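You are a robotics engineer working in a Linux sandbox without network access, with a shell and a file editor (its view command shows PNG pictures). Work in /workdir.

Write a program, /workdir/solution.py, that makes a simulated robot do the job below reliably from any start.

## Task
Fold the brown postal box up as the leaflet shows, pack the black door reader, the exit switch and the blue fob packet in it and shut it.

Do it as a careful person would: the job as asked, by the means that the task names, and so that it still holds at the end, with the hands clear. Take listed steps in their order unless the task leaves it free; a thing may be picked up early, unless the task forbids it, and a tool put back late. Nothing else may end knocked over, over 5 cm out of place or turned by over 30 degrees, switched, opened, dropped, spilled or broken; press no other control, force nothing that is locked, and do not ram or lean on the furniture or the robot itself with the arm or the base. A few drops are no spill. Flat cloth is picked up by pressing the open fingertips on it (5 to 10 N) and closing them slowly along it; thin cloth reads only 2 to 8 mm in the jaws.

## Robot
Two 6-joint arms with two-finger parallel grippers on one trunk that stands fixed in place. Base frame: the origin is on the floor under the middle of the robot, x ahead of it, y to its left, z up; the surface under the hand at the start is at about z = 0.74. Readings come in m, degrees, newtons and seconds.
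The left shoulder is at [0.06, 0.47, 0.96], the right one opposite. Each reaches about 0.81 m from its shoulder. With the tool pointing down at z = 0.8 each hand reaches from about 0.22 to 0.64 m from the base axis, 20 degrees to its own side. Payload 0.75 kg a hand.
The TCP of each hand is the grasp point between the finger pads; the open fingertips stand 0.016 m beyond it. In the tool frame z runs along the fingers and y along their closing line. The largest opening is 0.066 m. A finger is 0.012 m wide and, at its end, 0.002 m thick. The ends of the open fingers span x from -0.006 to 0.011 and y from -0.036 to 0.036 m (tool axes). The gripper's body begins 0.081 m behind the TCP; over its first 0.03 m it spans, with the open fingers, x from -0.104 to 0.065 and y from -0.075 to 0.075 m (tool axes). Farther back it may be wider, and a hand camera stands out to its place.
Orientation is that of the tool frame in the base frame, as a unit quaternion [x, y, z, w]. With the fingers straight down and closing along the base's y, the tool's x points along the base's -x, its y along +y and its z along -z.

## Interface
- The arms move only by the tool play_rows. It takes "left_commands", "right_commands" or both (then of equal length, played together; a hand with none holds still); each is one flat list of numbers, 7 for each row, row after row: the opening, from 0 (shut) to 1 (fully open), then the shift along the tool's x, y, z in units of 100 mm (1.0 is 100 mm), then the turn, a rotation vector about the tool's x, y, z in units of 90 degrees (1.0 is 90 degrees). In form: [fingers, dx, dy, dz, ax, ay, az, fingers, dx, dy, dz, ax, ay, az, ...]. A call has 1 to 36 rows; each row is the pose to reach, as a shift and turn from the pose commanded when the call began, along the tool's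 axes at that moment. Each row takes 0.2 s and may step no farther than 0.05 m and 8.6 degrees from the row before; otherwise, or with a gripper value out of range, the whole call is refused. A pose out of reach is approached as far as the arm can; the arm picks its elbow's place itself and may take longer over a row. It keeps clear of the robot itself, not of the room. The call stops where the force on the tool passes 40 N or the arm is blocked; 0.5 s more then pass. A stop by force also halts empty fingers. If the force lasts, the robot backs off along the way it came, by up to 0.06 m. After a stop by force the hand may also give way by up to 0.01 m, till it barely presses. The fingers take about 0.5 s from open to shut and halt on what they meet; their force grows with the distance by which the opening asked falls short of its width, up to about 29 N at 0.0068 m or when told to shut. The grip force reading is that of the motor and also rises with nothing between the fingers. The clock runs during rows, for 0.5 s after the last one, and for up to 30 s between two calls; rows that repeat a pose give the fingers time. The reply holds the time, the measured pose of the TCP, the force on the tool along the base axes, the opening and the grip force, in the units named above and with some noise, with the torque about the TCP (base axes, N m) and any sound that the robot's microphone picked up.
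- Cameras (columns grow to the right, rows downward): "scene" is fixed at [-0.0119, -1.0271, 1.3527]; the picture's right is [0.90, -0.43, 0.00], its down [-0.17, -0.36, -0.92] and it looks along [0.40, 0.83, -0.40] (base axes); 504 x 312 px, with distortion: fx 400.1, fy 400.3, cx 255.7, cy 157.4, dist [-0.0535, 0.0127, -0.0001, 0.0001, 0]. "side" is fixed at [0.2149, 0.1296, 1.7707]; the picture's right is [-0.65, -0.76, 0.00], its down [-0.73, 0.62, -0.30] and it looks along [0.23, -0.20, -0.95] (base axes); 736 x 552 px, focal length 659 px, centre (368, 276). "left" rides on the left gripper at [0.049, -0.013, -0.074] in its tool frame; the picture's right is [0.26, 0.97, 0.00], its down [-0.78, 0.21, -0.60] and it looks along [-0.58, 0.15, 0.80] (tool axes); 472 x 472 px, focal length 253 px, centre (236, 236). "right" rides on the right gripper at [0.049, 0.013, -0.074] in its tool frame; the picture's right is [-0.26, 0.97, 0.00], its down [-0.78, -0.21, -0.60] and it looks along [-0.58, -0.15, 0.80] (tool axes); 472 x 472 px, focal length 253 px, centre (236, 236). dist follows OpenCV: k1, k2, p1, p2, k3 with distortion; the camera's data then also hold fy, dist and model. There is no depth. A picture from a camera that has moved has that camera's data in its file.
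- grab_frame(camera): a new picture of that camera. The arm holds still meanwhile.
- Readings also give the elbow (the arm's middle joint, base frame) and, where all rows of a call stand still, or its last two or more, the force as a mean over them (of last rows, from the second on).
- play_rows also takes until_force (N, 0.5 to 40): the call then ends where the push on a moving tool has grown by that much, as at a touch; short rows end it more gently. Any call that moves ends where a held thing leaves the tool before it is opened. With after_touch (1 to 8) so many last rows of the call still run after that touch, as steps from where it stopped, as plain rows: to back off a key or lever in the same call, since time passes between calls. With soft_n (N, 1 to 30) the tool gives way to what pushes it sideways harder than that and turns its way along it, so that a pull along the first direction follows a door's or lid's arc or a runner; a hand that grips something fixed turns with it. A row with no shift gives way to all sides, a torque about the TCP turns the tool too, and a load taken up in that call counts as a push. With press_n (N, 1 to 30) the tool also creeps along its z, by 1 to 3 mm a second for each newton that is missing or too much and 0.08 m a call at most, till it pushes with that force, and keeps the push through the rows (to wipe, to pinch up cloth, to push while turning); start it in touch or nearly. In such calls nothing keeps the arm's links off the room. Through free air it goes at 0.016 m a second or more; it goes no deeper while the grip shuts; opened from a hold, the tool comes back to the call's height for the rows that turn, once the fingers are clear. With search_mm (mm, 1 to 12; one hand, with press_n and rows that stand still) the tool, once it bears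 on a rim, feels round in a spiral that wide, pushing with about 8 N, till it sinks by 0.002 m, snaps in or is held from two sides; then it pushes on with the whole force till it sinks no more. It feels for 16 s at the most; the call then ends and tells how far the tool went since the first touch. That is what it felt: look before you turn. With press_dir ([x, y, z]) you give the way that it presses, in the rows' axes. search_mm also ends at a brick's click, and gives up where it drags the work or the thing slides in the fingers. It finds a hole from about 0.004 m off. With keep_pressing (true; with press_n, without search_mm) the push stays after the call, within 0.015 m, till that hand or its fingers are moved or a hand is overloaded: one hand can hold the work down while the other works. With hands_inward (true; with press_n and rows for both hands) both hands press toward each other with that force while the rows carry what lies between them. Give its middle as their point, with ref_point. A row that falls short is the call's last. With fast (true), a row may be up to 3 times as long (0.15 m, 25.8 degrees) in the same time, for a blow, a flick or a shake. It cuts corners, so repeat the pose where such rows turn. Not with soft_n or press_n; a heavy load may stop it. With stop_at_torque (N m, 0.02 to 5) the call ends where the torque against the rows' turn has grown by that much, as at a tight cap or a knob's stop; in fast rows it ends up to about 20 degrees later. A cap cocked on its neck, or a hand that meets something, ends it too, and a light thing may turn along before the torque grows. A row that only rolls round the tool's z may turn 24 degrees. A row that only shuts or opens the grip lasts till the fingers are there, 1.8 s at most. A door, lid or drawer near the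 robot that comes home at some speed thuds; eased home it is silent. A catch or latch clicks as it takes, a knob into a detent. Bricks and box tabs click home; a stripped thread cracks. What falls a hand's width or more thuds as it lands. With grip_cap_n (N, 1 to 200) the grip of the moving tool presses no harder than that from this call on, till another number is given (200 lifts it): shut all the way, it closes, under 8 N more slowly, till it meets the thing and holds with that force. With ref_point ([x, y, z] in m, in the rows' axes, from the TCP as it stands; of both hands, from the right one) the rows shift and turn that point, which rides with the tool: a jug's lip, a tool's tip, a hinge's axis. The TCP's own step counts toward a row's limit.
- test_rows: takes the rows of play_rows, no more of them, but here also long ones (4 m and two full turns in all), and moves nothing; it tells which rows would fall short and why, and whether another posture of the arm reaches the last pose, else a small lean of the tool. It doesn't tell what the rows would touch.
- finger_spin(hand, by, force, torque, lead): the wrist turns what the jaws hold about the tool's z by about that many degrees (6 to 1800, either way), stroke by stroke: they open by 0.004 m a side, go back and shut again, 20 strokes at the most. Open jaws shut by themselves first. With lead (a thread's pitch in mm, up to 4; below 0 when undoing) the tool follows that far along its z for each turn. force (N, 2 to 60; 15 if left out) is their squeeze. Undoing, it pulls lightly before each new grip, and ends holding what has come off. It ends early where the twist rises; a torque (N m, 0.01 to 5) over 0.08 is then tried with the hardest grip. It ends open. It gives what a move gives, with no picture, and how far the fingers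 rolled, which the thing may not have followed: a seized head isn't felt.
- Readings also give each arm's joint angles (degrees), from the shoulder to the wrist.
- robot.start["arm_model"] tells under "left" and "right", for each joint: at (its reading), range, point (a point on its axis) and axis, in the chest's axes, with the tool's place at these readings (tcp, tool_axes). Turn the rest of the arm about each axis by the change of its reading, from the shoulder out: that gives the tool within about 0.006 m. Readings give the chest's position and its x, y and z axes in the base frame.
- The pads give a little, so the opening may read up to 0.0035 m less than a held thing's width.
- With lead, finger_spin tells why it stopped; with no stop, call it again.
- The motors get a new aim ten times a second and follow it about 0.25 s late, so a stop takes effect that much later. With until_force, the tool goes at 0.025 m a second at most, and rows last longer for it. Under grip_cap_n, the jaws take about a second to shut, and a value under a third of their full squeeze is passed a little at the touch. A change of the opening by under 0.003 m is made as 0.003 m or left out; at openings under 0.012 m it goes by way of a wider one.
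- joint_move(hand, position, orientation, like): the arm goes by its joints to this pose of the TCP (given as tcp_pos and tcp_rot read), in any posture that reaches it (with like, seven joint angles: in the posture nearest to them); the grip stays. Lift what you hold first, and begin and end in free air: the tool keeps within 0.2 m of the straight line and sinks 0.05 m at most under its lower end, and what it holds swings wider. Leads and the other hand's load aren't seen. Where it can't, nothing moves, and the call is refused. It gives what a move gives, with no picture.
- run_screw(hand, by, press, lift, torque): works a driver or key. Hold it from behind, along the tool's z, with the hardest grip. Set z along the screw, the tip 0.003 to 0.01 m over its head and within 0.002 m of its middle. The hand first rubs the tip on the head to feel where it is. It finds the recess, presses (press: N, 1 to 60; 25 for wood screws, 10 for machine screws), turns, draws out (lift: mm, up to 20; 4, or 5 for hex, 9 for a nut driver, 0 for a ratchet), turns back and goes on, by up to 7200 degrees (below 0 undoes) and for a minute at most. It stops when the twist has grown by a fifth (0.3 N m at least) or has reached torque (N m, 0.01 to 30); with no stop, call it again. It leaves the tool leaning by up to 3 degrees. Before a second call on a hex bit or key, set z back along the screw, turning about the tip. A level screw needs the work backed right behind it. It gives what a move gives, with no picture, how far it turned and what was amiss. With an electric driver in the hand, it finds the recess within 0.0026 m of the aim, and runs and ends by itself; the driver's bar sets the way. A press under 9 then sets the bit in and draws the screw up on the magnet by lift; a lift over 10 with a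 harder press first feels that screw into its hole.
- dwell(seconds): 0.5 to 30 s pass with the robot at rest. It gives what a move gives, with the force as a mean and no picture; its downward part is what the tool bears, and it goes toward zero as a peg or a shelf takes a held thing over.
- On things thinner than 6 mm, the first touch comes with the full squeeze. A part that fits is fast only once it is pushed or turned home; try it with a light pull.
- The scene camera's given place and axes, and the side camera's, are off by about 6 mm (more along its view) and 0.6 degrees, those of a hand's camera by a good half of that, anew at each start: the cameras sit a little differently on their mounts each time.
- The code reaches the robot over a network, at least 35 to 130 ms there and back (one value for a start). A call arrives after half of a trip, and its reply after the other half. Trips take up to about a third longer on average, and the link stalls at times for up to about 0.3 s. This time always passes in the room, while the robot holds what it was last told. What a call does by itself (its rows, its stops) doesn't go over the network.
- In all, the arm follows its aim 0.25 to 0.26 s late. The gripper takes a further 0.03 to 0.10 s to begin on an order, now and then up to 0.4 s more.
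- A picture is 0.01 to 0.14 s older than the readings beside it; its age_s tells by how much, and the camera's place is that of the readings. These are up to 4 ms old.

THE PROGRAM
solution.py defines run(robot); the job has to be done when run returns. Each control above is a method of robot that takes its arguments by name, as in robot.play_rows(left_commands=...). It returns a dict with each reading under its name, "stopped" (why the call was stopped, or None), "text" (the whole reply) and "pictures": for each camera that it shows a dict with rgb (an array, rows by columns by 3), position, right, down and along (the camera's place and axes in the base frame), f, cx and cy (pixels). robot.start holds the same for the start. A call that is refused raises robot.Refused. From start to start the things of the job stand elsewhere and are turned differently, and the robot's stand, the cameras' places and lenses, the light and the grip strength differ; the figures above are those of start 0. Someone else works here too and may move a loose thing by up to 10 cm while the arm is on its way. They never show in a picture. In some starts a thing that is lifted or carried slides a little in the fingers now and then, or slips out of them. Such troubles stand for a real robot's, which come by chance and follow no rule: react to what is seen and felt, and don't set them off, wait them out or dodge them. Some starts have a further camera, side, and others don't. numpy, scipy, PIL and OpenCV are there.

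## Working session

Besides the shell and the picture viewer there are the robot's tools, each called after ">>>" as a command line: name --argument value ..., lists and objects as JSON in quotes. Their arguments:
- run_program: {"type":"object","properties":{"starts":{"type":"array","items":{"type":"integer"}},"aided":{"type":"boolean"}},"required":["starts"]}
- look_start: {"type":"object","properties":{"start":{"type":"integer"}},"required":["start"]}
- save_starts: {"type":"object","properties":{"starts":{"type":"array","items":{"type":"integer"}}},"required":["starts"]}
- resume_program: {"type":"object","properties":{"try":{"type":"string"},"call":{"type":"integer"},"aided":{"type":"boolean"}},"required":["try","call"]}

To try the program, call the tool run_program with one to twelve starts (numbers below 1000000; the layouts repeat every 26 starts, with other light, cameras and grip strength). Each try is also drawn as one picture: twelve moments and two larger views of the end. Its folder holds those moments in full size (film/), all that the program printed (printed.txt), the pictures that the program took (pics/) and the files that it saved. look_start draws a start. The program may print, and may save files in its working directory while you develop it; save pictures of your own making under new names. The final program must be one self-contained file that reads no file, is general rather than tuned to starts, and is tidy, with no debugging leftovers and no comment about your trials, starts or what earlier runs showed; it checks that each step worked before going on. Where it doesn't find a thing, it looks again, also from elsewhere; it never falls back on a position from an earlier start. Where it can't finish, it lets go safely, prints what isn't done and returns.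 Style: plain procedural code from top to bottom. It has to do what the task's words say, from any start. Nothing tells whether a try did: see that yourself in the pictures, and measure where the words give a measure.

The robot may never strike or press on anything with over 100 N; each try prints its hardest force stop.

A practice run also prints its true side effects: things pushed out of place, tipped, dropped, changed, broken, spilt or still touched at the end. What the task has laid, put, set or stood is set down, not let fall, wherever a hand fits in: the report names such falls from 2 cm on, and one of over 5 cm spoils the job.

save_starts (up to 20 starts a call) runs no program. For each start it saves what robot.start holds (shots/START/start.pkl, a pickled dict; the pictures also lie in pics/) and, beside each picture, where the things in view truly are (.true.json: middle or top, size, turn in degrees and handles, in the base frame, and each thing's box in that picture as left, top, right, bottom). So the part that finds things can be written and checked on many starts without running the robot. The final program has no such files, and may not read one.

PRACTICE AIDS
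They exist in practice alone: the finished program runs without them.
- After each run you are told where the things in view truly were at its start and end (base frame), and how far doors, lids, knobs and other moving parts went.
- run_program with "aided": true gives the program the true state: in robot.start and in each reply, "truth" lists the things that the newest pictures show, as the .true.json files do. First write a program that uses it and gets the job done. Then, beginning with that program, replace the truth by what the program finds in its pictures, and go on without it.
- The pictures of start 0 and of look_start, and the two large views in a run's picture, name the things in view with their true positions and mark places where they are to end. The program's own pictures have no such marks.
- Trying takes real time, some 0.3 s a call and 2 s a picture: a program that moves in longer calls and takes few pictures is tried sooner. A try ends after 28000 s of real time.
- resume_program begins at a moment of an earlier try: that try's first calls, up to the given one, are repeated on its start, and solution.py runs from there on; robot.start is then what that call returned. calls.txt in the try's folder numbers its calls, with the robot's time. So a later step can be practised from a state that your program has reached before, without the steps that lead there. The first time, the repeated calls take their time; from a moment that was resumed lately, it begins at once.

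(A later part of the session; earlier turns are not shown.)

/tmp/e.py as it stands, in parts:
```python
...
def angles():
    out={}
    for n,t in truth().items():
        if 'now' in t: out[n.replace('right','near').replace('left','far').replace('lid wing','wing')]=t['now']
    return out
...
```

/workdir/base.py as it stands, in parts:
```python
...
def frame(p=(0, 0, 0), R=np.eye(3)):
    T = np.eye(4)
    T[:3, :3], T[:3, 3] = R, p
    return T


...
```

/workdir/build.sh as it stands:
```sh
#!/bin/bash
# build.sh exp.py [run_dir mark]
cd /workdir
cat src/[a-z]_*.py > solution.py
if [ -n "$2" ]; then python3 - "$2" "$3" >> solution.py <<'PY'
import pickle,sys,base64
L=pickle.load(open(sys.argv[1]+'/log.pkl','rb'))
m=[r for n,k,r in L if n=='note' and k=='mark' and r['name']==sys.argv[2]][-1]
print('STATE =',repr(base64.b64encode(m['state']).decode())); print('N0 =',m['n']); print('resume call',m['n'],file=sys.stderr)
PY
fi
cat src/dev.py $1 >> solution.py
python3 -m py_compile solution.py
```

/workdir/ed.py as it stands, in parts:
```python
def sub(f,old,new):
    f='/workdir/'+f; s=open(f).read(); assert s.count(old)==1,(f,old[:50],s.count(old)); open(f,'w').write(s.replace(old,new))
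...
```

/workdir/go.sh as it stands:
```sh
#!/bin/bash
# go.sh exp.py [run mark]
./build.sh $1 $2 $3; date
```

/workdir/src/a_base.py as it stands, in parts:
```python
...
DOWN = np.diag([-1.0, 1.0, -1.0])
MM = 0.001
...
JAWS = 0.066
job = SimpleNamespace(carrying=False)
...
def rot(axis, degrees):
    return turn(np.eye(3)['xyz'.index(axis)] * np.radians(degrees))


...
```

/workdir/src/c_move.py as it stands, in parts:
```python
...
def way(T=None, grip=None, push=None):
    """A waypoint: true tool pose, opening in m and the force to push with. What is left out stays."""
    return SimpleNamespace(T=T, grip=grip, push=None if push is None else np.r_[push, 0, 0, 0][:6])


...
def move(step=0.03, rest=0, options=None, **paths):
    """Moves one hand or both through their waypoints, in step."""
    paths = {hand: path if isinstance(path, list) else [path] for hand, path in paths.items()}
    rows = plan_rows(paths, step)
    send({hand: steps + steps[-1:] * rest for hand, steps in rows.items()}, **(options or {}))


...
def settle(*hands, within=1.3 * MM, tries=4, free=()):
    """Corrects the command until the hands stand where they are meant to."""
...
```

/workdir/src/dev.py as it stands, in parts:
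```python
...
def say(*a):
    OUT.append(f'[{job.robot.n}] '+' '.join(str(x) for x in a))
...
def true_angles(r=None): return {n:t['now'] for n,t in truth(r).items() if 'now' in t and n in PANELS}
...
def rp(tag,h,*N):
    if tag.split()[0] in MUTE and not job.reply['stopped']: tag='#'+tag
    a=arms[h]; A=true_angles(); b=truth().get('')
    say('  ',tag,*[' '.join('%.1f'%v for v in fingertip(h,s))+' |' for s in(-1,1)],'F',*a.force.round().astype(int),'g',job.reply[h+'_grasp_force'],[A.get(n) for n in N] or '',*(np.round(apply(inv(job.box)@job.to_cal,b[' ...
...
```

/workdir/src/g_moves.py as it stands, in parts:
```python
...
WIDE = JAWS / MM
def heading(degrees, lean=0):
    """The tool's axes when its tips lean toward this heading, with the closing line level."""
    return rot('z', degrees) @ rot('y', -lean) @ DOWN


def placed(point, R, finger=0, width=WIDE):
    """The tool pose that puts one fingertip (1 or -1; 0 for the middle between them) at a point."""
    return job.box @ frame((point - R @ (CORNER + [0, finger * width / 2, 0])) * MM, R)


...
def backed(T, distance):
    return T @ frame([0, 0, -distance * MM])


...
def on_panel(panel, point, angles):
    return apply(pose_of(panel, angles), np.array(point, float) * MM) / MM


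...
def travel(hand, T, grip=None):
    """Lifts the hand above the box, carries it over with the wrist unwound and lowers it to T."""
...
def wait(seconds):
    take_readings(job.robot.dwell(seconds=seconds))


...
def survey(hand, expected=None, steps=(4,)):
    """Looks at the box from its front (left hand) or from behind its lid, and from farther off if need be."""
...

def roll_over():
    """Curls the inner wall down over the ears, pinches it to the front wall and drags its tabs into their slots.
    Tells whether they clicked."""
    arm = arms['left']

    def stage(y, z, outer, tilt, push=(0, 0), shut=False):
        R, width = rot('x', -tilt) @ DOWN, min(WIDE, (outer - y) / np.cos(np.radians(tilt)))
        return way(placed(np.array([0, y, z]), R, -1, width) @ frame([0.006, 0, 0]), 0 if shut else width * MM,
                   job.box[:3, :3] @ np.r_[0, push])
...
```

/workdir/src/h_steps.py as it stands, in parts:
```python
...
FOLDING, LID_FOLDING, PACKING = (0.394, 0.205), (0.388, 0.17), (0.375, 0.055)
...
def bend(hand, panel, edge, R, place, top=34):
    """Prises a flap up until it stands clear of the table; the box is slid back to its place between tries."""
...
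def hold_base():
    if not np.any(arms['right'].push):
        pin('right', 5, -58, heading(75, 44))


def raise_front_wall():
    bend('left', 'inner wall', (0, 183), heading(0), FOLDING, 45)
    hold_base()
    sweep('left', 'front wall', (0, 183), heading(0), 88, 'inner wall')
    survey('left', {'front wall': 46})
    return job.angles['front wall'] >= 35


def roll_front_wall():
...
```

```bash
cd /workdir && cat src/dev.py final.py x3.py sm.sh en.sh st.py
```

```text
import pickle, time
np.set_printoptions(precision=1,suppress=True,linewidth=170)
class Log:
    def __init__(s,robot):
        s.r=robot; s.log=[('start',{},robot.start)]; s.start=robot.start; s.Refused=robot.Refused; s.n=globals().get('N0',0)
    def __getattr__(s,n):
        f=getattr(s.r,n)
        def g(**k):
            r=f(**k); s.n+=1; s.log.append((n,k,r if n=='grab_frame' else {a:b for a,b in r.items() if a!='pictures'})); s.last=r; watch(r); return r
        return g
    def note(s,tag,**k): s.log.append(('note',tag,k))
    def save(s): pickle.dump(s.log,open('log.pkl','wb'))
def short(n): return n.replace('brown postal box','').strip().replace('right','near').replace('left','far').replace('lid wing','wing').replace('black ','').replace('blue ','')
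def abbr(n): return ''.join(w[0] for w in n.split())
def truth(r=None): return {short(t['name']):t for t in (r or getattr(job.robot,'last',job.reply)).get('truth',[])}
OUT=[]; MUTE=set(); SEEN={}; HELP=False
def say(*a):
    OUT.append(f'[{job.robot.n}] '+' '.join(str(x) for x in a))
def watch(r):
    if r.get('stopped') and 'left the tool' not in r['stopped']: say('STOP',r['stopped'][:110])
    if r.get('heard'): say('heard',r['heard'])
    for n,t in truth(r).items():
        if n in GOODS or n in('','order board'):
            c=np.array(t['centre'])
            if n in SEEN and np.linalg.norm(c-SEEN[n])>0.025 and min(np.linalg.norm(c-a.pose[:3,3]) for a in arms.values())>0.04 and not job.carrying and not getattr(job,'sliding',0): say('JUMP',n or 'box',(SEEN[n]*1000).round(),(c*1000).round(),t.get('yaw'),t.get('tilt'))
            SEEN[n]=c
def snapshot(): return pickle.dumps(({k:v for k,v in vars(job).items() if k not in('robot','reply','shots')},arms))
def mark(tag):
    job.robot.note('mark',name=tag,n=job.robot.n,state=snapshot()); say('MARK',tag,'t=%d'%job.reply['clock'])
def restore(robot):
    import base64
    j,a=pickle.loads(base64.b64decode(STATE)); vars(job).update(j); arms.update(a); job.reply=robot.start
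def hand_spheres(hand,w):
    S=[(3-0.07*d,s*(w*500+1+0.21*d),17-d,5+0.27*d) for s in(-1,1) for d in (4,12,22,35,50,68,84)]
    S+=[(0,42,-90,30),(0,-42,-90,30),(0,0,-100,36),(0,0,-135,33),(0,0,-170,33),(0,0,-205,36),(-82,0,-105,30),(-45,0,-115,22),(52,-13 if hand=='left' else 13,-80,19)]
    return np.array(S)*MM
def arm_spheres(hand,q,w):
    a=arms[hand]; T=np.eye(4); P=[]
    for j in range(6):
        P.append(apply(T,a.points[j])); T=T@hinge(a.points[j],a.axes[j],q[j]-a.at[j])
    S=hand_spheres(hand,w); S[:,:3]=apply(T@a.tool,S[:,:3])
    return np.vstack([S,[[*(P[2]+(P[4]-P[2])*t),0.033] for t in np.linspace(0,0.9,7)]])
def gap():
    A,B=[arm_spheres(h,arms[h].q+arms[h].offsets,arms[h].grip*JAWS) for h in HANDS]
    return round(1000*(np.linalg.norm(A[:,None,:3]-B[None,:,:3],axis=2)-A[:,None,3]-B[None,:,3]).min())
def true_angles(r=None): return {n:t['now'] for n,t in truth(r).items() if 'now' in t and n in PANELS}
def true_box(r=None):
    P,Q=[],[]; A={**job.angles,**true_angles(r)}; F=folded(A)
    for n,t in truth(r).items():
        if n=='': P.append([0,0]); Q.append(t['centre'][:2])
        if n in('front wall','back wall','near side','far side','lid','lid flap','wall top','inner wall'):
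            P.append(apply(F[n],np.array([*PANELS[n][1],1.5])*MM)[:2]); Q.append(t['pivot'][:2])
    if len(P)<3: return None
    P,Q=np.array(P,float),np.array(Q,float)
    p,q=P-P.mean(0),Q-Q.mean(0); yaw=np.arctan2((p[:,0]*q[:,1]-p[:,1]*q[:,0]).sum(),(p*q).sum())
    return standing(*(Q.mean(0)-rot('z',np.degrees(yaw))[:2,:2]@P.mean(0)),yaw)
def rp(tag,h,*N):
    if tag.split()[0] in MUTE and not job.reply['stopped']: tag='#'+tag
    a=arms[h]; A=true_angles(); b=truth().get('')
    say('  ',tag,*[' '.join('%.1f'%v for v in fingertip(h,s))+' |' for s in(-1,1)],'F',*a.force.round().astype(int),'g',job.reply[h+'_grasp_force'],[A.get(n) for n in N] or '',*(np.round(apply(inv(job.box)@job.to_cal,b['centre'])*1000).astype(int) if b and hasattr(job,'to_cal') else ''),('gap',gap()) if gap()<15 else '','ASTRAY' if a.astray else '')
CAL=[]
def rp_cal(hand,seen,fitted,error): CAL.append(f'{seen}/{fitted}/{error:.1f}')
def rp_packed(name,found):
    t=truth().get(name); b=true_box()
    say('packed',name,'seen',None if found is None else (place_of(inv(job.box)@found)*[1000,1000,57.3]).round(),'true',t and b is not None and (apply(inv(b),t['centre'])*1000).round(),t and (t['yaw'],t['tilt']))
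_calibrate,_survey,_fit_box,_find_good,_bring_to=calibrate,survey,fit_box,find_good,bring_to
def calibrate(count):
    CAL.clear(); ok=_calibrate(count); b=true_box()
    if b is not None: job.to_cal=job.box@inv(b)
    say('cal',*CAL,place_of(job.box)*[1000,1000,57.3],'off',b is not None and (place_of(job.box)-place_of(b))*[1000,1000,57.3]); return ok
def bring_to(*a):
    job.sliding=1; _bring_to(*a); job.sliding=0
def fit_box(shots,expected,steps):
    job.robot.note('fit_box',state=snapshot(),shots=[{**vars(s),'rgb':s.rgb.astype(np.float16),'light':None} for s in shots],expected=expected,steps=steps,truth=job.robot.last.get('truth'),n=job.robot.n)
    place,angles,agrees=_fit_box(shots,expected,steps); b=true_box()
    if not hasattr(job,'to_cal') or CAL_BUSY(): return place,angles,agrees
    A=true_angles(); off=(place_of(place)-place_of(job.to_cal@b))*[1000,1000,57.3] if b is not None else np.zeros(3)
    bad={n:v for n,v in A.items() if abs(angles[n]-v)>4}
    say('see',shots[0].hand[0],(place_of(place)*[1000,1000,57.3]).round().astype(int),'err',off,*[f'{abbr(n)}={angles[n]:.0f}'+(f'({A[n]:.0f})' if n in A else '') for n in angles if n in expected or n in bad],'q %d %.2f'%job.quality,'' if agrees else 'DISAGREES',('gap',gap()) if gap()<15 else '')
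    if HELP and b is not None:
        if np.abs(off*[1,1,2.5]).max()>4 or not agrees: place,agrees=job.to_cal@b,True; say('HELPED')
        angles={**angles,**{n:v for n,v in bad.items() if abs(angles[n]-v)>7}}
    return place,angles,agrees
def CAL_BUSY():
    import sys; return sys._getframe(2).f_code.co_name!='survey'
def find_good(shot,name,near,within):
    job.robot.note('find_good',state=snapshot(),shot={**vars(shot),'rgb':shot.rgb.astype(np.float16),'light':None},name=name,near=near,within=within,truth=job.robot.last.get('truth'),n=job.robot.n)
    T=_find_good(shot,name,near,within); t=truth().get(name)
    say('good',abbr(name),None if T is None else (T[:3,3]*1000).round(),'err',t and T is not None and ((T[:3,3]-apply(job.to_cal,t['centre'])+[0,0,.009])*1000).round(),t and T is not None and round((np.degrees(place_of(T)[2])-t['yaw']+90)%180-90),'q %.2f'%job.quality[0])
    return T
def steps_from(first,last=99):
    for i,(name,step) in list(enumerate(STEPS))[first:last+1]:
        for _ in range(4):
            if attempt(step): break
            say('AGAIN',name)
        else: let_go(); raise Trouble(name)
        mark('s%d'%i)
def print(*a): say('PRINT',*a)
def run(robot):
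    L=Log(robot); job.robot=L
    try:
        if 'STATE' in globals(): restore(L)
        else: begin(L)
        main(L)
    except Exception:
        import traceback; say(traceback.format_exc()[-500:])
    finally:
        L.save(); open('out.txt','w').write('\n'.join(OUT)+'\n')
# builds the clean solution.py from src/
import glob,re,ast
s=''.join(open(f).read() for f in sorted(glob.glob('/workdir/src/[a-z]_*.py')))
s=''.join(l for l in s.splitlines(True) if not re.match(r'\s*(rp\(|rp_cal\(|rp_packed\(|mark\(|job\.quality)',l))
ast.parse(s); open('/workdir/solution.py','w').write(s); print(len(s.splitlines()),'lines')
def main(robot):
    hold_base(); say(roll_over())
    wait(1); rp('end','left','front wall','wall top','inner wall')
#!/bin/bash
# sm.sh RUN : short summary of each try
for d in runs/$1_*; do echo "== $d $(grep MARK $d/out.txt | tail -1)"; grep -E 'AGAIN|STOP|PRINT|DISAGREES|Error|Trouble|JUMP|ASTRAY' $d/out.txt | cut -c1-${2:-150} | head -${3:-14}; done
#!/bin/bash
# en.sh RUN : final angles of each try, from the log
python3 - $1 <<'PY'
import pickle,sys,glob
for d in sorted(glob.glob(f'/workdir/runs/{sys.argv[1]}_*')):
    A={}
    for k,a,r in pickle.load(open(d+'/log.pkl','rb')):
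        if k!='note':
            for t in r.get('truth',[]):
                if 'now' in t: A[''.join(w[0] for w in t['name'].split()[3:])]=t['now']
    print(d[-12:],*[f'{k}={v:.0f}' for k,v in sorted(A.items()) if abs(v-90)>1.4])
PY
# python3 st.py RUNS : state before the roll and after its stages
import pickle,sys,glob,re
for run in sys.argv[1:]:
  for d in sorted(glob.glob(f'runs/{run}_*')):
    o=open(d+'/out.txt').read(); m=re.search(r'\[(\d+)\] MARK s3',o); m2=re.search(r'\[(\d+)\] MARK s2',o)
    if not m: continue
    n=0; A={}; hist=[]
    for k,a,r in pickle.load(open(d+'/log.pkl','rb'))[1:]:
        if k=='note': continue
        n+=1
        for t in r.get('truth',[]):
            if 'now' in t: A[''.join(w[0] for w in t['name'].split()[3:])]=t['now']
        if k=='grab_frame' and int(m2[1])<n<=int(m[1]): hist.append('%d/%d/%d'%(A['fw'],A['wt'],A['iw']))
        if n==int(m[1]): break
    R=re.findall(r'roll (\S+) (\S+) (\S+) \| \S+ (\S+) .*\[(.*)\]',o)
    f=lambda r:'(%.0f,%.0f) %s/%s'%(float(r[1]),float(r[2]),*[x.strip()[:-2] for x in r[4].split(',')[1:3]])
    print(d[-3:],*hist,'sides %.1f %.1f'%(A['ls'],A['rs']),'|',*[f(r)+';' for r in R[:4]],'again' if 'AGAIN roll' in o else '')
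```

```bash
cd /workdir; awk '/MARK s2/,/AGAIN/' runs/065_start137/out.txt | cut -c1-170 | head -60; python3 st.py 064 065
```

```text
[178] MARK s2 t=392
[183]    #press 1.9 122.9 3.0 | 1.8 188.7 -0.3 | F -1 1 22 g 0.2 [0.1] 0 -1 2  
[184]    #squeeze 2.6 133.6 2.3 | 2.1 186.4 -0.3 | F -4 3 25 g 8.5 [0.0] 1 4 2  
[185]    #lifted 17 2.7 133.6 2.3 | 2.2 186.4 -0.3 | F -6 4 26 g 8.5 [0.0] 1 4 2  
[186]    #lifted 19 2.5 133.6 2.3 | 1.9 186.1 5.1 | F -4 6 26 g 9.5 [3.2] 1 4 2  
[187]    #lifted 22 2.9 133.5 2.6 | 2.3 184.6 13.0 | F -5 9 27 g 7.3 [7.9] 1 4 2  
[188]    #lifted 24 3.1 126.6 4.2 | 3.1 154.2 28.0 | F 3 7 20 g 0.3 [11.0] 5 -4 2  
[195] see l [403 182   1] err [-1.1 -0.1  0.3] iw=0(9) q 295 1.00  
[204] see l [394 209  -1] err [-1.2  0.6  0.1] iw=0(9) q 261 1.00  
[208]    #press 0.6 121.8 2.9 | 0.8 187.2 -0.5 | F -5 0 27 g 0.0 [8.9] 1 -1 2  
[209]    #squeeze 0.7 133.7 2.1 | 0.6 187.1 -0.5 | F -6 5 31 g 7.6 [8.9] 2 5 2  
[210]    #lifted 13 0.7 133.7 2.3 | 0.5 187.0 -0.3 | F -6 3 23 g 7.9 [9.0] 2 5 2  
[211]    #lifted 17 0.9 133.5 2.4 | 0.8 186.2 4.7 | F -4 6 27 g 8.2 [14.2] 2 5 2  
[212]    #lifted 19 1.2 133.4 3.1 | 1.1 184.5 13.5 | F -3 8 24 g 8.2 [21.6] 2 5 2  
[213]    #lifted 23 2.1 132.6 4.2 | 2.1 169.1 35.7 | F -3 15 29 g 7.7 [55.2] 2 5 2  
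[220] see l [397 202  -1] err [-0.8  0.7  0.2] iw=21(30) ffe=91(83) q 253 0.95  
[227]    #swept 0.8 4.0 81.3 | 1.3 70.0 81.7 | F -2 3 1 g 0.6 [78.8] 2 2 1 ('gap', 4) 
[231]    held 0.8 2.4 81.6 | 1.6 68.4 81.9 | F -2 3 0 g 0.5 [80.5] 3 2 1 ('gap', 3) 
[235] see l [400 205  -1] err [ 0.4  0.9 -0.1] fw=51(45) iw=21(31) q 179 0.96  
[235] MARK s3 t=521
[237]    roll -6.9 58.1 42.1 | -6.7 81.4 28.8 | F -2 4 9 g 3.7 [90.5, 27.5, 99.1, 88.5, 87.1, 90.1] 0 -1 1  
[238]    roll -5.6 46.7 24.5 | -5.0 82.3 19.4 | F -2 3 4 g 2.0 [89.7, 24.7, 111.3, 88.5, 87.1, 90.1] 0 -1 1  
[239]    roll -3.8 73.8 12.6 | -3.7 82.2 13.2 | F -1 0 2 g 32.4 [90.7, 55.9, 123.2, 88.8, 87.9, 90.0] 0 -1 1  
[240]    roll -3.4 73.6 12.2 | -3.3 81.8 12.2 | F -3 2 9 g 31.0 [90.5, 59.2, 120.2, 88.9, 88.0, 90.0] 0 -1 1  
[241]    roll -3.5 73.5 12.1 | -3.4 81.9 12.2 | F -4 2 9 g 14.0 [90.5, 59.6, 119.8, 88.9, 88.0, 90.0] 0 -1 1  
[242]    roll -4.2 73.1 4.6 | -4.1 82.0 4.6 | F 3 -2 14 g 12.1 [90.5, 60.4, 119.1, 89.0, 88.1, 90.0] 0 -1 1  
[243]    roll -4.5 73.5 2.5 | -4.4 82.1 2.5 | F 3 -3 15 g 12.2 [90.5, 60.6, 118.9, 89.0, 88.1, 90.0] 0 -1 1  
[244]    roll -4.5 73.5 2.4 | -4.4 82.1 2.4 | F 2 -2 21 g 11.8 [90.5, 60.6, 118.9, 89.0, 88.1, 90.0] 0 -1 1  
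[245]    roll -4.5 73.5 2.4 | -4.4 82.1 2.4 | F 2 -2 25 g 11.3 [90.5, 60.6, 118.9, 89.0, 88.1, 90.0] 0 -1 1  
[246]    roll -4.4 73.5 2.3 | -4.3 82.1 2.4 | F 2 -2 34 g 11.7 [90.5, 60.6, 118.9, 89.0, 88.1, 90.0] 0 -1 1  
[247]    roll -5.3 51.3 68.5 | -4.8 111.9 46.8 | F 3 -1 -1 g 0.1 [52.2, 34.1, 68.6, 89.0, 88.0, 89.6] 0 -1 1  
[253] see l [399 206  -1] err [-0.6  1.6  0.1] fw=52(52) wt=45(34) iw=60(69) q 281 1.00  
[253] AGAIN roll the front wall over
132 0/0/20 49/1/21 sides 87.7 89.7 | (59,42) 80/40; (48,22) 95/40; (62,15) 90/70; (74,16) 72/107; 
134 0/0/19 51/1/21 sides 86.2 86.9 | (58,43) 76/42; (47,23) 94/39; (63,14) 86/75; (75,14) 72/107; 
140 0/0/19 51/1/21 sides 88.4 89.4 | (60,38) 94/35; (48,20) 97/40; (74,12) 70/110; (75,11) 71/108; 
144 0/-1/15 51/1/20 sides 91.9 87.8 | (60,38) 95/33; (47,22) 97/38; (61,13) 96/62; (70,15) 73/98; 
146 0/0/22 49/1/24 sides 91.9 88.4 | (57,44) 68/48; (46,24) 89/44; (62,14) 89/73; (72,15) 70/106; again
149 -1/-1/7 0/-1/7 0/0/23 47/1/25 sides 91.9 87.6 | (58,45) 65/49; (48,26) 79/52; (63,17) 94/64; (67,18) 81/85; 
151 0/0/22 49/1/24 sides 87.3 87.3 | (57,43) 67/51; (47,25) 86/47; (62,16) 90/70; (72,16) 69/108; 
154 0/0/21 48/1/22 sides 88.5 91.0 | (58,42) 77/42; (46,23) 93/39; (64,14) 85/78; (74,15) 72/107; 
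136 0/0/16 50/2/21 sides 86.3 88.2 | (60,41) 83/40; (47,22) 96/39; (75,12) 69/110; (74,12) 72/108; 
137 -1/-1/8 0/-1/8 0/0/30 44/1/30 sides 88.5 87.1 | (58,42) 27/99; (47,24) 24/111; (74,13) 55/123; (74,12) 59/120; again
139 0/0/17 50/2/19 sides 90.7 89.3 | (60,40) 92/29; (47,23) 97/35; (62,15) 94/64; (71,16) 70/102; 
141 0/1/18 49/2/20 sides 87.0 89.0 | (60,42) 84/37; (48,23) 97/37; (65,16) 78/87; (75,16) 72/108; 
142 0/0/19 50/1/20 sides 87.1 87.0 | (59,42) 77/41; (48,24) 92/41; (65,15) 79/85; (75,15) 72/108; 
143 -1/-1/15 49/1/20 sides 91.9 86.1 | (60,44) 78/38; (48,25) 95/36; (62,16) 96/61; (63,16) 95/64; 
147 0/0/0 0/0/0 0/-1/16 49/1/20 sides 88.7 88.8 | (59,39) 92/33; (46,22) 96/38; (62,14) 87/75; (74,14) 73/107; 
148 0/1/17 47/3/20 sides 86.5 88.4 | (58,43) 80/38; (47,25) 95/37; (62,16) 93/66; (73,18) 69/108; 
150 0/-1/14 51/1/20 sides 88.3 89.2 | (59,42) 86/33; (49,24) 96/38; (62,16) 89/70; (75,16) 72/107; 
152 0/0/20 51/1/21 sides 87.9 89.5 | (63,34) 97/48; (47,22) 96/40; (60,13) 92/68; (73,14) 73/107; 
153 0/0/20 46/1/22 sides 87.1 89.0 | (58,42) 76/43; (47,23) 93/41; (61,13) 91/69; (74,14) 72/107; 
155 0/0/19 48/1/21 sides 87.3 87.9 | (58,40) 89/34; (46,21) 96/39; (60,12) 93/66; (72,13) 69/108; 
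```

```bash
cd /workdir && cat > /tmp/p.py <<'EOF'
from ed import *
sub('src/g_moves.py','''def roll_over():''','''def straighten_wall():
    """Pinches the inner wall's crease flat again; left bent, it would take the whole of the roll."""
    T = placed(on_panel('front wall', [-6, 121, 1.5], {'front wall': 68}), rot('x', -22) @ DOWN)
    travel('left', backed(T, 70), JAWS)
    move(left=[way(T), way(grip=0.02), way(grip=0)], rest=6, step=0.015)
    rp('straight', 'left', 'front wall', 'wall top', 'inner wall')
    move(left=[way(grip=0.03), way(grip=JAWS), way(), way(backed(T, 70))], step=0.02)


def roll_over():''')
sub('src/h_steps.py',"""    bend('left', 'inner wall', (0, 183), heading(0), FOLDING, 45)""","""    bend('left', 'inner wall', (-10, 183), heading(0), FOLDING, 45)""")
sub('src/h_steps.py',"""88, 'inner wall')
""","""88, 'inner wall')
    straighten_wall()
    job.angles['inner wall'] = 8
""")
EOF
python3 /tmp/p.py && cat > x3.py <<'EOF'
def main(robot):
    hold_base(); straighten_wall(); job.angles['inner wall'] = 8
    survey('left', {'front wall': 46})
    say(true_angles())
    say(roll_front_wall())
    wait(1); rp('end','left','front wall','wall top','inner wall')
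EOF
./go.sh x3.py runs/065_start137 s3; cat eg.py; cat ed.py
```

```text
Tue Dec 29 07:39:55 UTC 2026
exec(open('lib.py').read()); import time
R={n:[] for n in GOODS}
for d in sys.argv[1:]:
  for d in sorted(glob.glob(f'runs/{d}*')):
    L=pickle.load(open(d+'/log.pkl','rb'))
    for k,t,r in L:
        if k!='note' or t!='find_good': continue
        s=unpack(r)[0]; _,_,T=truth_of(r); name=r['name']; t=T.get(name); z=t['foot_top_z'][0] if t else .746
        t0=time.time(); P=find_good(s,name,np.r_[(t['centre'][:2]+np.array([.02,.01]) if t else [.42,-.3]),z],.12 if t else .25); q=job.quality[0]; t0=time.time()-t0
        if t: c=apply(job.to_cal,t['centre']); uv=pixels(s,apply(inv(camera_of(s)),c))
        if P is None or not t:
            print(d[5:],r['n'],name,'None' if P is None else P[:2,3],'q %.2f'%q,t and uv.round()); continue
        e=np.r_[(P[:2,3]-c[:2])*1000,(np.degrees(place_of(P)[2])-t['yaw']+90)%180-90]; R[name].append([*e,q,t0])
        if np.abs(e).max()>4 or q<0.65: print(d[5:],r['n'],name,e.round(1),'q %.2f'%q,uv.round())
for n,v in R.items(): v=np.array(v); print(n,len(v),v.mean(0),v.std(0))
def sub(f,old,new):
    f='/workdir/'+f; s=open(f).read(); assert s.count(old)==1,(f,old[:50],s.count(old)); open(f,'w').write(s.replace(old,new))
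def cut(f,a,b,new):
    f='/workdir/'+f; s=open(f).read(); i=s.index(a); j=s.index(b,i) if b else len(s); open(f,'w').write(s[:i]+new+s[j:])resume call 235
```

>>> resume_program --try "065_start137" --call 235 --aided true

```text
start 137: the program ran to its end; ended at 591 s after 28 calls; force stops 0; side effects: none; picture: runs/066_start137/film.png
truly, at the start (base frame, m): brown postal box middle [0.35, 0.1, 0.741], turned -180.0 degrees; black door reader middle [0.453, -0.353, 0.757], turned -92.0 degrees; brown postal box inside top [0.35, 0.098, 0.743], turned -180.0 degrees; exit switch middle [0.368, -0.351, 0.757], turned -92.0 degrees; blue fob packet middle [0.285, -0.348, 0.756], turned -92.0 degrees; order board middle [0.363, -0.351, 0.744], turned -92.0 degrees; brown postal box lid flap middle [0.35, -0.203, 0.741], turned to 0.0 degrees (shut 90.0, open 0.0); brown postal box right back ear middle [0.235, -0.006, 0.741], turned to 0.0 degrees (shut 90.0, open 0.0); brown postal box back wall middle [0.35, -0.006, 0.741], turned to -0.0 degrees (shut 90.0, open 0.0); brown postal box right side middle [0.234, 0.1, 0.741], turned to 0.0 degrees (shut 90.0, open 0.0); brown postal box right lid wing middle [0.245, -0.11, 0.741], turned to 0.0 degrees (shut 90.0, open 0.0); brown postal box lid middle [0.35, -0.107, 0.741], turned to 0.0 degrees (shut 90.0, open 0.0); brown postal box left back ear middle [0.465, -0.006, 0.741], turned to 0.0 degrees (shut 90.0, open 0.0); brown postal box right front ear middle [0.234, 0.207, 0.741], turned to -0.0 degrees (shut 90.0, open 0.0); brown postal box front wall middle [0.35, 0.205, 0.741], turned to -0.0 degrees (shut 90.0, open 0.0); brown postal box left side middle [0.466, 0.1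, 0.741], turned to 0.0 degrees (shut 90.0, open 0.0)
truly, at the end (base frame, m): brown postal box middle [0.397, 0.2, 0.742], turned 178.0 degrees; black door reader middle [0.453, -0.353, 0.757], turned -92.0 degrees; brown postal box inside top [0.397, 0.198, 0.743], turned 178.0 degrees; exit switch middle [0.368, -0.351, 0.757], turned -92.0 degrees; blue fob packet middle [0.285, -0.348, 0.756], turned -92.0 degrees; brown postal box inner wall middle [0.401, 0.29, 0.796], turned to 68.4 degrees (shut 90.0, open 0.0); brown postal box wall top middle [0.401, 0.311, 0.783], turned to 33.9 degrees (shut 90.0, open 0.0); brown postal box front wall middle [0.401, 0.296, 0.761], turned to 52.1 degrees (shut 90.0, open 0.0); brown postal box left front ear middle [0.463, 0.276, 0.766], turned to 89.6 degrees (shut 90.0, open 0.0); brown postal box right front ear middle [0.337, 0.281, 0.767], turned to 88.5 degrees (shut 90.0, open 0.0); brown postal box left side middle [0.489, 0.196, 0.766], turned to 88.9 degrees (shut 90.0, open 0.0); brown postal box right side middle [0.305, 0.203, 0.766], turned to 88.0 degrees (shut 90.0, open 0.0); order board middle [0.363, -0.351, 0.744], turned -92.0 degrees; brown postal box left back ear middle [0.459, 0.119, 0.766], turned to 90.3 degrees (shut 90.0, open 0.0); brown postal box right back ear middle [0.328, 0.124, 0.766], turned to 89.7 degrees (shut 90.0, open 0.0); brown postal box back wall middle [0.393, 0.094, 0.742], turned to -0.0 degrees (shut 90.0, open 0.0)
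truly, parts that move: brown postal box lid flap turns from 90 (shut) to 0 (open) degrees: 0 at the start, 0 to 0.1 on the way, 0.1 at the end; brown postal box right back ear turns from 90 (shut) to 0 (open) degrees: 0 at the start, -69.1 to 153.1 on the way, 89.7 at the end; brown postal box back wall turns from 90 (shut) to 0 (open) degrees: -0 at the start, -0.9 to 0.1 on the way, -0 at the end; brown postal box right side turns from 90 (shut) to 0 (open) degrees: 0 at the start, 0 to 157.9 on the way, 88 at the end; brown postal box right lid wing turns from 90 (shut) to 0 (open) degrees: 0 at the start, 0 to 0.1 on the way, 0.1 at the end; brown postal box lid turns from 90 (shut) to 0 (open) degrees: 0 at the start, -0.1 to 1 on the way, 0 at the end; brown postal box left back ear turns from 90 (shut) to 0 (open) degrees: 0 at the start, -73.6 to 154.1 on the way, 90.3 at the end; brown postal box right front ear turns from 90 (shut) to 0 (open) degrees: -0 at the start, -69.1 to 152 on the way, 88.5 at the end
```

```bash
cd /workdir; cut -c1-170 runs/066_start137/out.txt
```

```text
[237]    straight -3.8 95.1 36.9 | -3.8 96.9 36.1 | F 0 3 3 g 32.3 [66.9, -6.1, 15.7] 0 -1 1  
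[241] see l [399 205  -1] err [ 0.2  0.7 -0.1] fw=53(45) iw=8(24) q 180 0.94  
[241] {'back wall': 0.0, 'far back ear': 90.3, 'near back ear': 89.7, 'far side': 88.5, 'near side': 87.1, 'inner wall': 23.8, 'lid': -0.0, 'far front ear': 88.8, 'near f
[246]    roll -5.0 58.6 39.4 | -4.7 80.8 26.7 | F 0 1 7 g 2.6 [90.5, 33.8, 100.7, 88.5, 87.1, 90.1] 0 -2 1  
[247]    roll -4.3 45.7 21.2 | -3.8 81.2 16.3 | F -1 3 4 g 2.3 [90.5, 33.7, 105.8, 88.5, 87.1, 90.1] 0 -2 1  
[248]    roll -3.3 72.9 9.6 | -3.3 81.3 10.2 | F 0 0 0 g 31.9 [90.6, 56.5, 122.7, 88.8, 87.7, 90.0] 0 -2 1  
[249]    roll -3.2 72.5 9.3 | -3.2 80.7 9.4 | F -4 2 8 g 32.3 [90.5, 59.3, 120.1, 88.8, 87.9, 89.9] 0 -2 1  
[250]    roll -3.3 72.4 9.3 | -3.2 80.9 9.4 | F -4 2 7 g 14.2 [90.5, 59.6, 119.8, 88.8, 87.9, 90.0] 0 -2 1  
[251]    roll -3.4 72.4 2.6 | -3.4 81.0 2.6 | F 3 0 13 g 12.4 [90.5, 60.4, 119.1, 88.9, 87.9, 90.0] 0 -2 1  
[252]    roll -3.3 72.4 2.5 | -3.3 81.0 2.5 | F 2 0 18 g 11.3 [90.5, 60.5, 119.0, 88.9, 88.0, 90.0] 0 -2 1  
[253]    roll -3.3 72.4 2.5 | -3.3 81.0 2.5 | F 2 -1 22 g 11.5 [90.5, 60.5, 119.0, 88.9, 88.0, 90.0] 0 -2 1  
[254]    roll -3.3 72.4 2.5 | -3.3 81.0 2.5 | F 2 -1 29 g 12.0 [90.5, 60.5, 119.0, 88.9, 88.0, 90.0] 0 -2 1  
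[255]    roll -3.3 72.4 2.5 | -3.3 81.0 2.5 | F 1 1 31 g 11.7 [90.5, 60.5, 118.9, 88.9, 88.0, 90.0] 0 -2 1  
[256]    roll -4.0 49.1 67.6 | -3.3 110.6 45.8 | F 1 -2 -1 g 0.0 [52.2, 33.9, 68.4, 88.9, 88.0, 89.6] 0 -2 1  
[262] see l [399 205  -2] err [-0.5  1.6 -0.2] fw=52(52) wt=45(34) iw=60(68) q 298 1.00  
[262] False
[263]    end -29.0 113.7 185.1 | 36.2 113.4 185.9 | F 0 -1 -1 g 0.2 [52.1, 33.9, 68.4] 1 -1 2  
```

```bash
cd /workdir; cat > x3.py <<'EOF'
def main(robot):
    hold_base()
    def stage(y, z, outer, tilt, push=(0, 0), shut=False):
        R, width = rot('x', -tilt) @ DOWN, min(WIDE, (outer - y) / np.cos(np.radians(tilt)))
        return way(placed(np.array([0, y, z]), R, -1, width) @ frame([0.006, 0, 0]), 0 if shut else width * MM,
                   job.box[:3, :3] @ np.r_[0, push])
    def behind(front):
        return stage(*on_panel('inner wall', [0, 155, 0], {'front wall': front})[1:], 200, 30, [-2, 0])
    def go(path, **options):
        move(left=path, step=0.005, options=options)
        rp('roll', 'left', 'front wall', 'wall top', 'inner wall')
    front = job.angles['front wall']
    travel('left', behind(front-16).T, JAWS)
    settle('left', within=2 * MM, tries=2)
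    for w in [behind(angle) for angle in np.linspace(front, 88, 5)] + [stage(72,68,140,30,[-4,-2]),stage(66, 63, 105, 30, [-5, -5]),stage(63,57,94,30,[-3,-6]),stage(60, 51, 84, 30, [-2, -8]), stage(60, 44, 83.5, 30, [-2, -7])]:
        go([w])
EOF
./go.sh x3.py runs/065_start137 s3
```

```text
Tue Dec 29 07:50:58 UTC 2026resume call 235
```

>>> resume_program --try "065_start137" --call 235 --aided true

```text
start 137: the program ran to its end; ended at 539 s after 11 calls; force stops 0; side effects: kitbox is still touched; kitbox front is still touched; kitbox inner is still touched; picture: runs/067_start137/film.png
truly, at the start (base frame, m): brown postal box middle [0.35, 0.1, 0.741], turned -180.0 degrees; black door reader middle [0.453, -0.353, 0.757], turned -92.0 degrees; brown postal box inside top [0.35, 0.098, 0.743], turned -180.0 degrees; exit switch middle [0.368, -0.351, 0.757], turned -92.0 degrees; blue fob packet middle [0.285, -0.348, 0.756], turned -92.0 degrees; order board middle [0.363, -0.351, 0.744], turned -92.0 degrees; brown postal box lid flap middle [0.35, -0.203, 0.741], turned to 0.0 degrees (shut 90.0, open 0.0); brown postal box right back ear middle [0.235, -0.006, 0.741], turned to 0.0 degrees (shut 90.0, open 0.0); brown postal box back wall middle [0.35, -0.006, 0.741], turned to -0.0 degrees (shut 90.0, open 0.0); brown postal box right side middle [0.234, 0.1, 0.741], turned to 0.0 degrees (shut 90.0, open 0.0); brown postal box right lid wing middle [0.245, -0.11, 0.741], turned to 0.0 degrees (shut 90.0, open 0.0); brown postal box lid middle [0.35, -0.107, 0.741], turned to 0.0 degrees (shut 90.0, open 0.0); brown postal box left back ear middle [0.465, -0.006, 0.741], turned to 0.0 degrees (shut 90.0, open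 0.0); brown postal box right front ear middle [0.234, 0.207, 0.741], turned to -0.0 degrees (shut 90.0, open 0.0); brown postal box front wall middle [0.35, 0.205, 0.741], turned to -0.0 degrees (shut 90.0, open 0.0); brown postal box left side middle [0.466, 0.1, 0.741], turned to 0.0 degrees (shut 90.0, open 0.0)
truly, at the end (base frame, m): brown postal box middle [0.397, 0.201, 0.741], turned 178.0 degrees; black door reader middle [0.453, -0.353, 0.757], turned -92.0 degrees; brown postal box inside top [0.397, 0.199, 0.743], turned 178.0 degrees; exit switch middle [0.368, -0.351, 0.757], turned -92.0 degrees; blue fob packet middle [0.285, -0.348, 0.756], turned -92.0 degrees; brown postal box wall top middle [0.4, 0.28, 0.792], turned to 39.7 degrees (shut 90.0, open 0.0); brown postal box inner wall middle [0.399, 0.259, 0.78], turned to 87.0 degrees (shut 90.0, open 0.0); brown postal box front wall middle [0.4, 0.282, 0.766], turned to 90.5 degrees (shut 90.0, open 0.0); brown postal box back wall middle [0.393, 0.095, 0.742], turned to 0.0 degrees (shut 90.0, open 0.0); brown postal box left front ear middle [0.462, 0.276, 0.766], turned to 90.6 degrees (shut 90.0, open 0.0); brown postal box left back ear middle [0.459, 0.12, 0.766], turned to 90.3 degrees (shut 90.0, open 0.0); brown postal box right back ear middle [0.328, 0.125, 0.767], turned to 89.7 degrees (shut 90.0, open 0.0); brown postal box right front ear middle [0.336, 0.281, 0.767], turned to 90.6 degrees (shut 90.0, open 0.0); brown postal box left side middle [0.489, 0.197, 0.766], turned to 88.5 degrees (shut 90.0, open 0.0); brown postal box right side middle [0.304, 0.204, 0.766], turned to 87.0 degrees (shut 90.0, open 0.0); brown postal box lid middle [0.389, -0.005, 0.742], turned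 to -0.1 degrees (shut 90.0, open 0.0)
truly, parts that move: brown postal box lid flap turns from 90 (shut) to 0 (open) degrees: 0 at the start, 0 to 0 on the way, 0 at the end; brown postal box right back ear turns from 90 (shut) to 0 (open) degrees: 0 at the start, 0 to 89.7 on the way, 89.7 at the end; brown postal box back wall turns from 90 (shut) to 0 (open) degrees: -0 at the start, -0 to -0 on the way, 0 at the end; brown postal box right side turns from 90 (shut) to 0 (open) degrees: 0 at the start, 0 to 87.1 on the way, 87 at the end; brown postal box right lid wing turns from 90 (shut) to 0 (open) degrees: 0 at the start, 0 to 0 on the way, 0 at the end; brown postal box lid turns from 90 (shut) to 0 (open) degrees: 0 at the start, -0.1 to 0 on the way, -0.1 at the end; brown postal box left back ear turns from 90 (shut) to 0 (open) degrees: 0 at the start, 0 to 90.3 on the way, 90.3 at the end; brown postal box right front ear turns from 90 (shut) to 0 (open) degrees: -0 at the start, -0 to 91.6 on the way, 90.6 at the end
```

```bash
cd /workdir; cut -c1-170 runs/067_start137/out.txt
```

```text
[237]    roll -7.6 118.8 60.3 | -6.8 175.8 27.2 | F 1 1 -2 g 0.1 [52.4, 1.5, 30.9] 0 -1 1  
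[238]    roll -8.5 109.8 66.6 | -7.7 166.7 33.6 | F 1 0 -2 g 0.0 [60.6, 1.5, 30.9] 0 -1 1  
[239]    roll -6.6 99.3 70.4 | -5.5 156.2 37.4 | F 0 1 -1 g 0.1 [69.2, 1.5, 30.9] 0 -1 1  
[240]    roll -6.5 88.5 74.1 | -5.6 145.4 41.2 | F 1 2 -1 g 0.0 [76.1, 2.5, 32.9] 0 -1 1  
[241]    roll -6.7 77.8 74.8 | -5.8 134.8 42.0 | F -1 2 -2 g 0.0 [83.6, 2.8, 33.4] 0 -1 1  
[242]    roll -7.5 65.4 69.3 | -6.4 122.4 36.0 | F -2 2 5 g 0.9 [90.5, 6.2, 43.2] 0 -1 1  
[243]    roll -7.3 64.8 61.5 | -6.5 103.7 39.1 | F -4 7 6 g 0.1 [90.6, 13.8, 55.3] 0 -1 1  
[244]    roll -7.2 62.2 56.5 | -6.9 93.2 38.5 | F -3 4 9 g 0.4 [90.6, 22.6, 64.1] 0 -1 1  
[245]    roll -7.3 58.0 48.2 | -7.0 81.1 34.9 | F -2 3 7 g 7.0 [90.5, 37.2, 74.4] 0 -1 1  
[246]    roll -6.9 59.4 43.2 | -6.6 81.6 30.4 | F -3 4 9 g 3.8 [90.5, 39.7, 87.0] 0 -1 1  
```

```bash
cd /workdir && cat tf.py; python3 tf.py 065_start137 206 236 l 'front wall' 'wall top' 'inner wall' | cut -c1-150
```

```text
# python3 tf.py 059_start57 a b hand names... : fingertips in the true box frame, call by call
exec(open('lib.py').read())
d=glob.glob(f'runs/{sys.argv[1]}*')[0]; a,b=int(sys.argv[2]),int(sys.argv[3]); h={'l':'left','r':'right'}[sys.argv[4]]; names=sys.argv[5:]
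L=pickle.load(open(d+'/log.pkl','rb')); src=open(d+'/solution.py').read()
n=int(src.split('\nN0 = ')[1].split()[0]) if '\nN0 = ' in src else 0
st=[r for k,t,r in L if k=='note' and 'state' in r]
job.reply=L[0][2]
r=([r for r in st if r['n']<=a] or st)[-1]; j,A=pickle.loads(r['state']); vars(job).update(j); arms.update(A)
for k,arg,r in L[1:]:
    if k=='note': continue
    n+=1
    if a<=n<=b and k!='grab_frame':
        take_readings(r); B,_,TT=truth_of(r)
        if B is not None: job.box=B
        T={ab(k):t for k,t in TT.items()}
        print(n,k[:2],*[' '.join('%.1f'%v for v in fingertip(h,s))+' |' for s in(-1,1)],'F',*arms[h].force.round().astype(int),'g',r[h+'_grasp_force'],[T.get(x,{}).get('now',T.get(x,{}).get('centre')) for x in names],(place_of(job.box)*[1000,1000,57.3]).round(),(r.get('stopped') or '')[:40])
206 pl -0.9 122.0 13.6 | -1.9 187.8 10.3 | F 0 0 1 g 0.1 [None, None, None] [395. 208.  -1.] 
207 pl -1.4 121.3 11.5 | -1.6 187.1 7.9 | F -2 0 2 g 0.0 [None, None, None] [395. 208.  -1.] 
208 pl -0.9 122.5 2.9 | -0.8 187.9 -0.5 | F -5 0 27 g 0.0 [None, None, None] [395. 208.  -1.] 
209 pl -1.0 128.3 2.1 | -1.1 181.7 -0.5 | F -6 5 31 g 7.6 [None, None, None] [396. 214.  -1.] 
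210 pl -1.0 128.3 2.3 | -1.2 181.6 -0.3 | F -6 3 23 g 7.9 [None, None, None] [396. 214.  -1.] 
211 pl -0.8 128.1 2.4 | -0.8 180.8 4.7 | F -4 6 27 g 8.2 [None, None, None] [396. 214.  -1.] 
212 pl -0.5 128.0 3.1 | -0.5 179.2 13.5 | F -3 8 24 g 8.2 [None, None, None] [396. 214.  -1.] 
213 pl 0.1 127.8 4.2 | -0.0 164.3 35.7 | F -3 15 29 g 7.7 [None, None, None] [395. 214.  -1.] 
214 dw 0.1 127.6 4.1 | -0.0 163.8 35.6 | F -2 12 27 g 8.5 [None, None, None] [395. 213.  -1.] 
215 pl -0.4 137.2 5.3 | -0.4 169.0 32.7 | F -2 4 10 g 8.8 [None, None, None] [396. 205.  -1.] 
216 pl -0.0 136.7 4.2 | -0.1 184.0 46.0 | F -6 6 20 g 0.0 [None, None, None] [397. 203.  -1.] 
217 pl -1.9 134.2 36.6 | -2.2 184.5 79.2 | F 2 -1 -1 g 0.1 [None, None, None] [398. 201.  -1.] 
218 pl -36.1 123.1 184.8 | 29.9 123.4 185.4 | F 3 -1 0 g 0.0 [None, None, None] [398. 201.  -1.] 
219 pl -36.2 123.1 184.8 | 29.8 123.4 185.4 | F 2 0 0 g 0.2 [None, None, None] [398. 201.  -1.] 
221 pl -36.5 123.5 184.8 | 29.5 123.8 185.2 | F 3 -1 1 g 0.1 [None, None, None] [398. 201.  -1.] 
222 pl -36.5 123.5 184.9 | 29.5 123.8 185.4 | F 2 -1 0 g 0.1 [None, None, None] [398. 201.  -1.] 
223 pl -36.6 123.5 184.9 | 29.4 123.9 185.4 | F 1 0 0 g 0.0 [None, None, None] [398. 201.  -1.] 
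224 pl -37.7 121.9 184.9 | 28.3 122.4 185.3 | F 2 0 0 g 0.1 [None, None, None] [399. 203.  -1.] 
225 pl -37.9 121.7 184.9 | 28.0 122.2 185.3 | F 2 0 -1 g 0.1 [None, None, None] [399. 203.  -1.] 
226 pl -0.7 124.8 33.6 | -0.1 186.8 10.9 | F 0 0 1 g 0.0 [None, None, None] [399. 204.  -1.] 
227 pl -1.1 2.1 81.3 | -0.7 68.1 81.7 | F -2 3 1 g 0.6 [None, None, None] [399. 204.  -1.] 
228 dw -1.3 1.4 81.4 | -0.7 67.4 81.8 | F -2 2 1 g 0.0 [None, None, None] [399. 204.  -1.] 
229 dw -1.4 0.8 81.6 | -0.8 66.8 81.9 | F -2 3 2 g 0.1 [None, None, None] [399. 204.  -1.] 
230 dw -1.3 0.6 81.6 | -0.7 66.6 81.9 | F -2 4 1 g 0.1 [None, None, None] [399. 204.  -1.] 
231 dw -1.3 0.2 81.6 | -0.7 66.2 81.9 | F -2 3 0 g 0.5 [None, None, None] [399. 204.  -1.] 
232 pl -2.2 89.8 115.2 | -1.8 153.2 96.9 | F 0 0 -2 g 0.1 [None, None, None] [399. 204.  -1.] 
233 pl -34.6 113.8 185.2 | 31.4 113.9 185.3 | F 0 0 -2 g 0.1 [None, None, None] [399. 204.  -1.] 
234 pl -34.6 113.9 186.2 | 31.4 113.8 186.3 | F 0 0 -2 g 0.1 [None, None, None] [399. 204.  -1.] 
236 pl -4.9 138.7 45.9 | -4.9 195.8 12.9 | F 1 1 1 g 0.1 [None, None, None] [399. 204.  -1.] 
```

```bash
cd /workdir && awk '/MARK s2/,/MARK s3/' runs/065_start139/out.txt | cut -c1-150 | head -20;  awk '/MARK s0/,/MARK s1/' runs/065_start139/out.txt | cut -c1-150 | head -16
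```

```text
[179] MARK s2 t=391
[183]    #press 2.3 123.7 3.1 | 2.2 189.3 -0.2 | F -3 1 24 g 0.1 [0.2] -1 0 2  
[184]    #squeeze 2.8 133.1 2.4 | 2.3 188.8 -0.3 | F -2 3 27 g 9.1 [0.1] 1 6 2  
[185]    #lifted 16 2.8 133.5 2.6 | 2.3 188.8 -0.2 | F -5 3 26 g 7.7 [0.1] 1 6 2  
[186]    #lifted 18 2.7 133.4 2.3 | 2.2 188.4 4.9 | F -4 6 24 g 8.8 [3.3] 1 6 2  
[187]    #lifted 21 2.8 133.5 2.6 | 2.3 187.0 13.1 | F -7 8 28 g 9.3 [8.0] 1 6 2  
[188]    #lifted 22 3.4 128.4 3.4 | 3.1 167.8 35.4 | F -4 11 26 g 9.1 [36.0] 5 -1 2  
[196] see l [398 206   1] err [-0.5 -0.8 -0. ] q 288 1.00  
[203]    #swept 0.2 2.6 81.3 | 0.4 68.3 81.5 | F -4 2 2 g 0.7 [87.8] 1 2 1 ('gap', 5) 
[207]    held 0.3 1.1 81.4 | 0.6 66.4 81.5 | F -2 3 2 g 0.7 [90.1] 2 2 1 ('gap', 3) 
[211] see l [400 208   1] err [-0.1 -0.3 -0. ] fw=51(51) q 181 1.00  
[211] MARK s3 t=464
[60] MARK s0 t=106
[64]    #press -144.1 2.6 -1.3 | -78.5 2.8 1.8 | F 0 -1 24 g 0.0 [0.0] -1 0 2  
[65]    #squeeze -140.6 2.6 -1.2 | -80.2 2.9 1.8 | F -2 0 26 g 9.5 [-0.0] -2 1 1  
[66]    #lifted 17 -140.5 2.7 -1.0 | -80.2 2.9 1.8 | F -4 0 30 g 8.7 [0.2] -2 1 1  
[67]    #lifted 17 -140.4 2.6 4.3 | -80.3 2.9 2.0 | F -7 3 26 g 8.4 [6.4] -2 1 1  
[68]    #lifted 19 -138.8 2.6 12.4 | -80.2 2.9 2.4 | F -7 2 24 g 9.1 [16.0] -2 1 1  
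[69]    #lifted 23 -132.5 2.4 26.2 | -80.3 2.6 2.4 | F -12 1 30 g 9.2 [34.7] -2 1 1  
[76] see l [400 213  -1] err [-0.5  0.3  0. ] q 286 1.00  
[82]    #press 79.9 0.0 2.4 | 145.2 -0.4 -0.4 | F -2 2 22 g 0.0 [-0.0] 1 -1 2  
[83]    #squeeze 83.6 0.1 2.1 | 143.0 -0.2 -0.4 | F 3 1 23 g 8.1 [-0.0] 4 -1 1  
[84]    #lifted 18 83.6 0.1 2.0 | 143.0 -0.2 -0.5 | F 1 2 29 g 7.9 [0.0] 4 -1 1  
[85]    #lifted 19 83.8 -0.1 2.4 | 142.9 -0.4 4.6 | F 3 0 20 g 10.0 [5.8] 4 -1 1  
[86]    #lifted 25 83.9 -0.0 2.3 | 141.5 -0.4 12.2 | F 7 -1 25 g 10.1 [15.5] 4 -1 1  
[87]    #lifted 28 83.8 -0.2 2.7 | 135.4 -0.6 26.4 | F 9 2 31 g 8.4 [34.0] 4 -1 1  
[94] see l [392 211  -1] err [-0.2  0.5  0. ] q 313 1.00  
[103]    #swept -1.6 33.7 24.0 | 64.4 34.1 25.3 | F 3 1 12 g 0.1 [136.9] -2 1 1  
```

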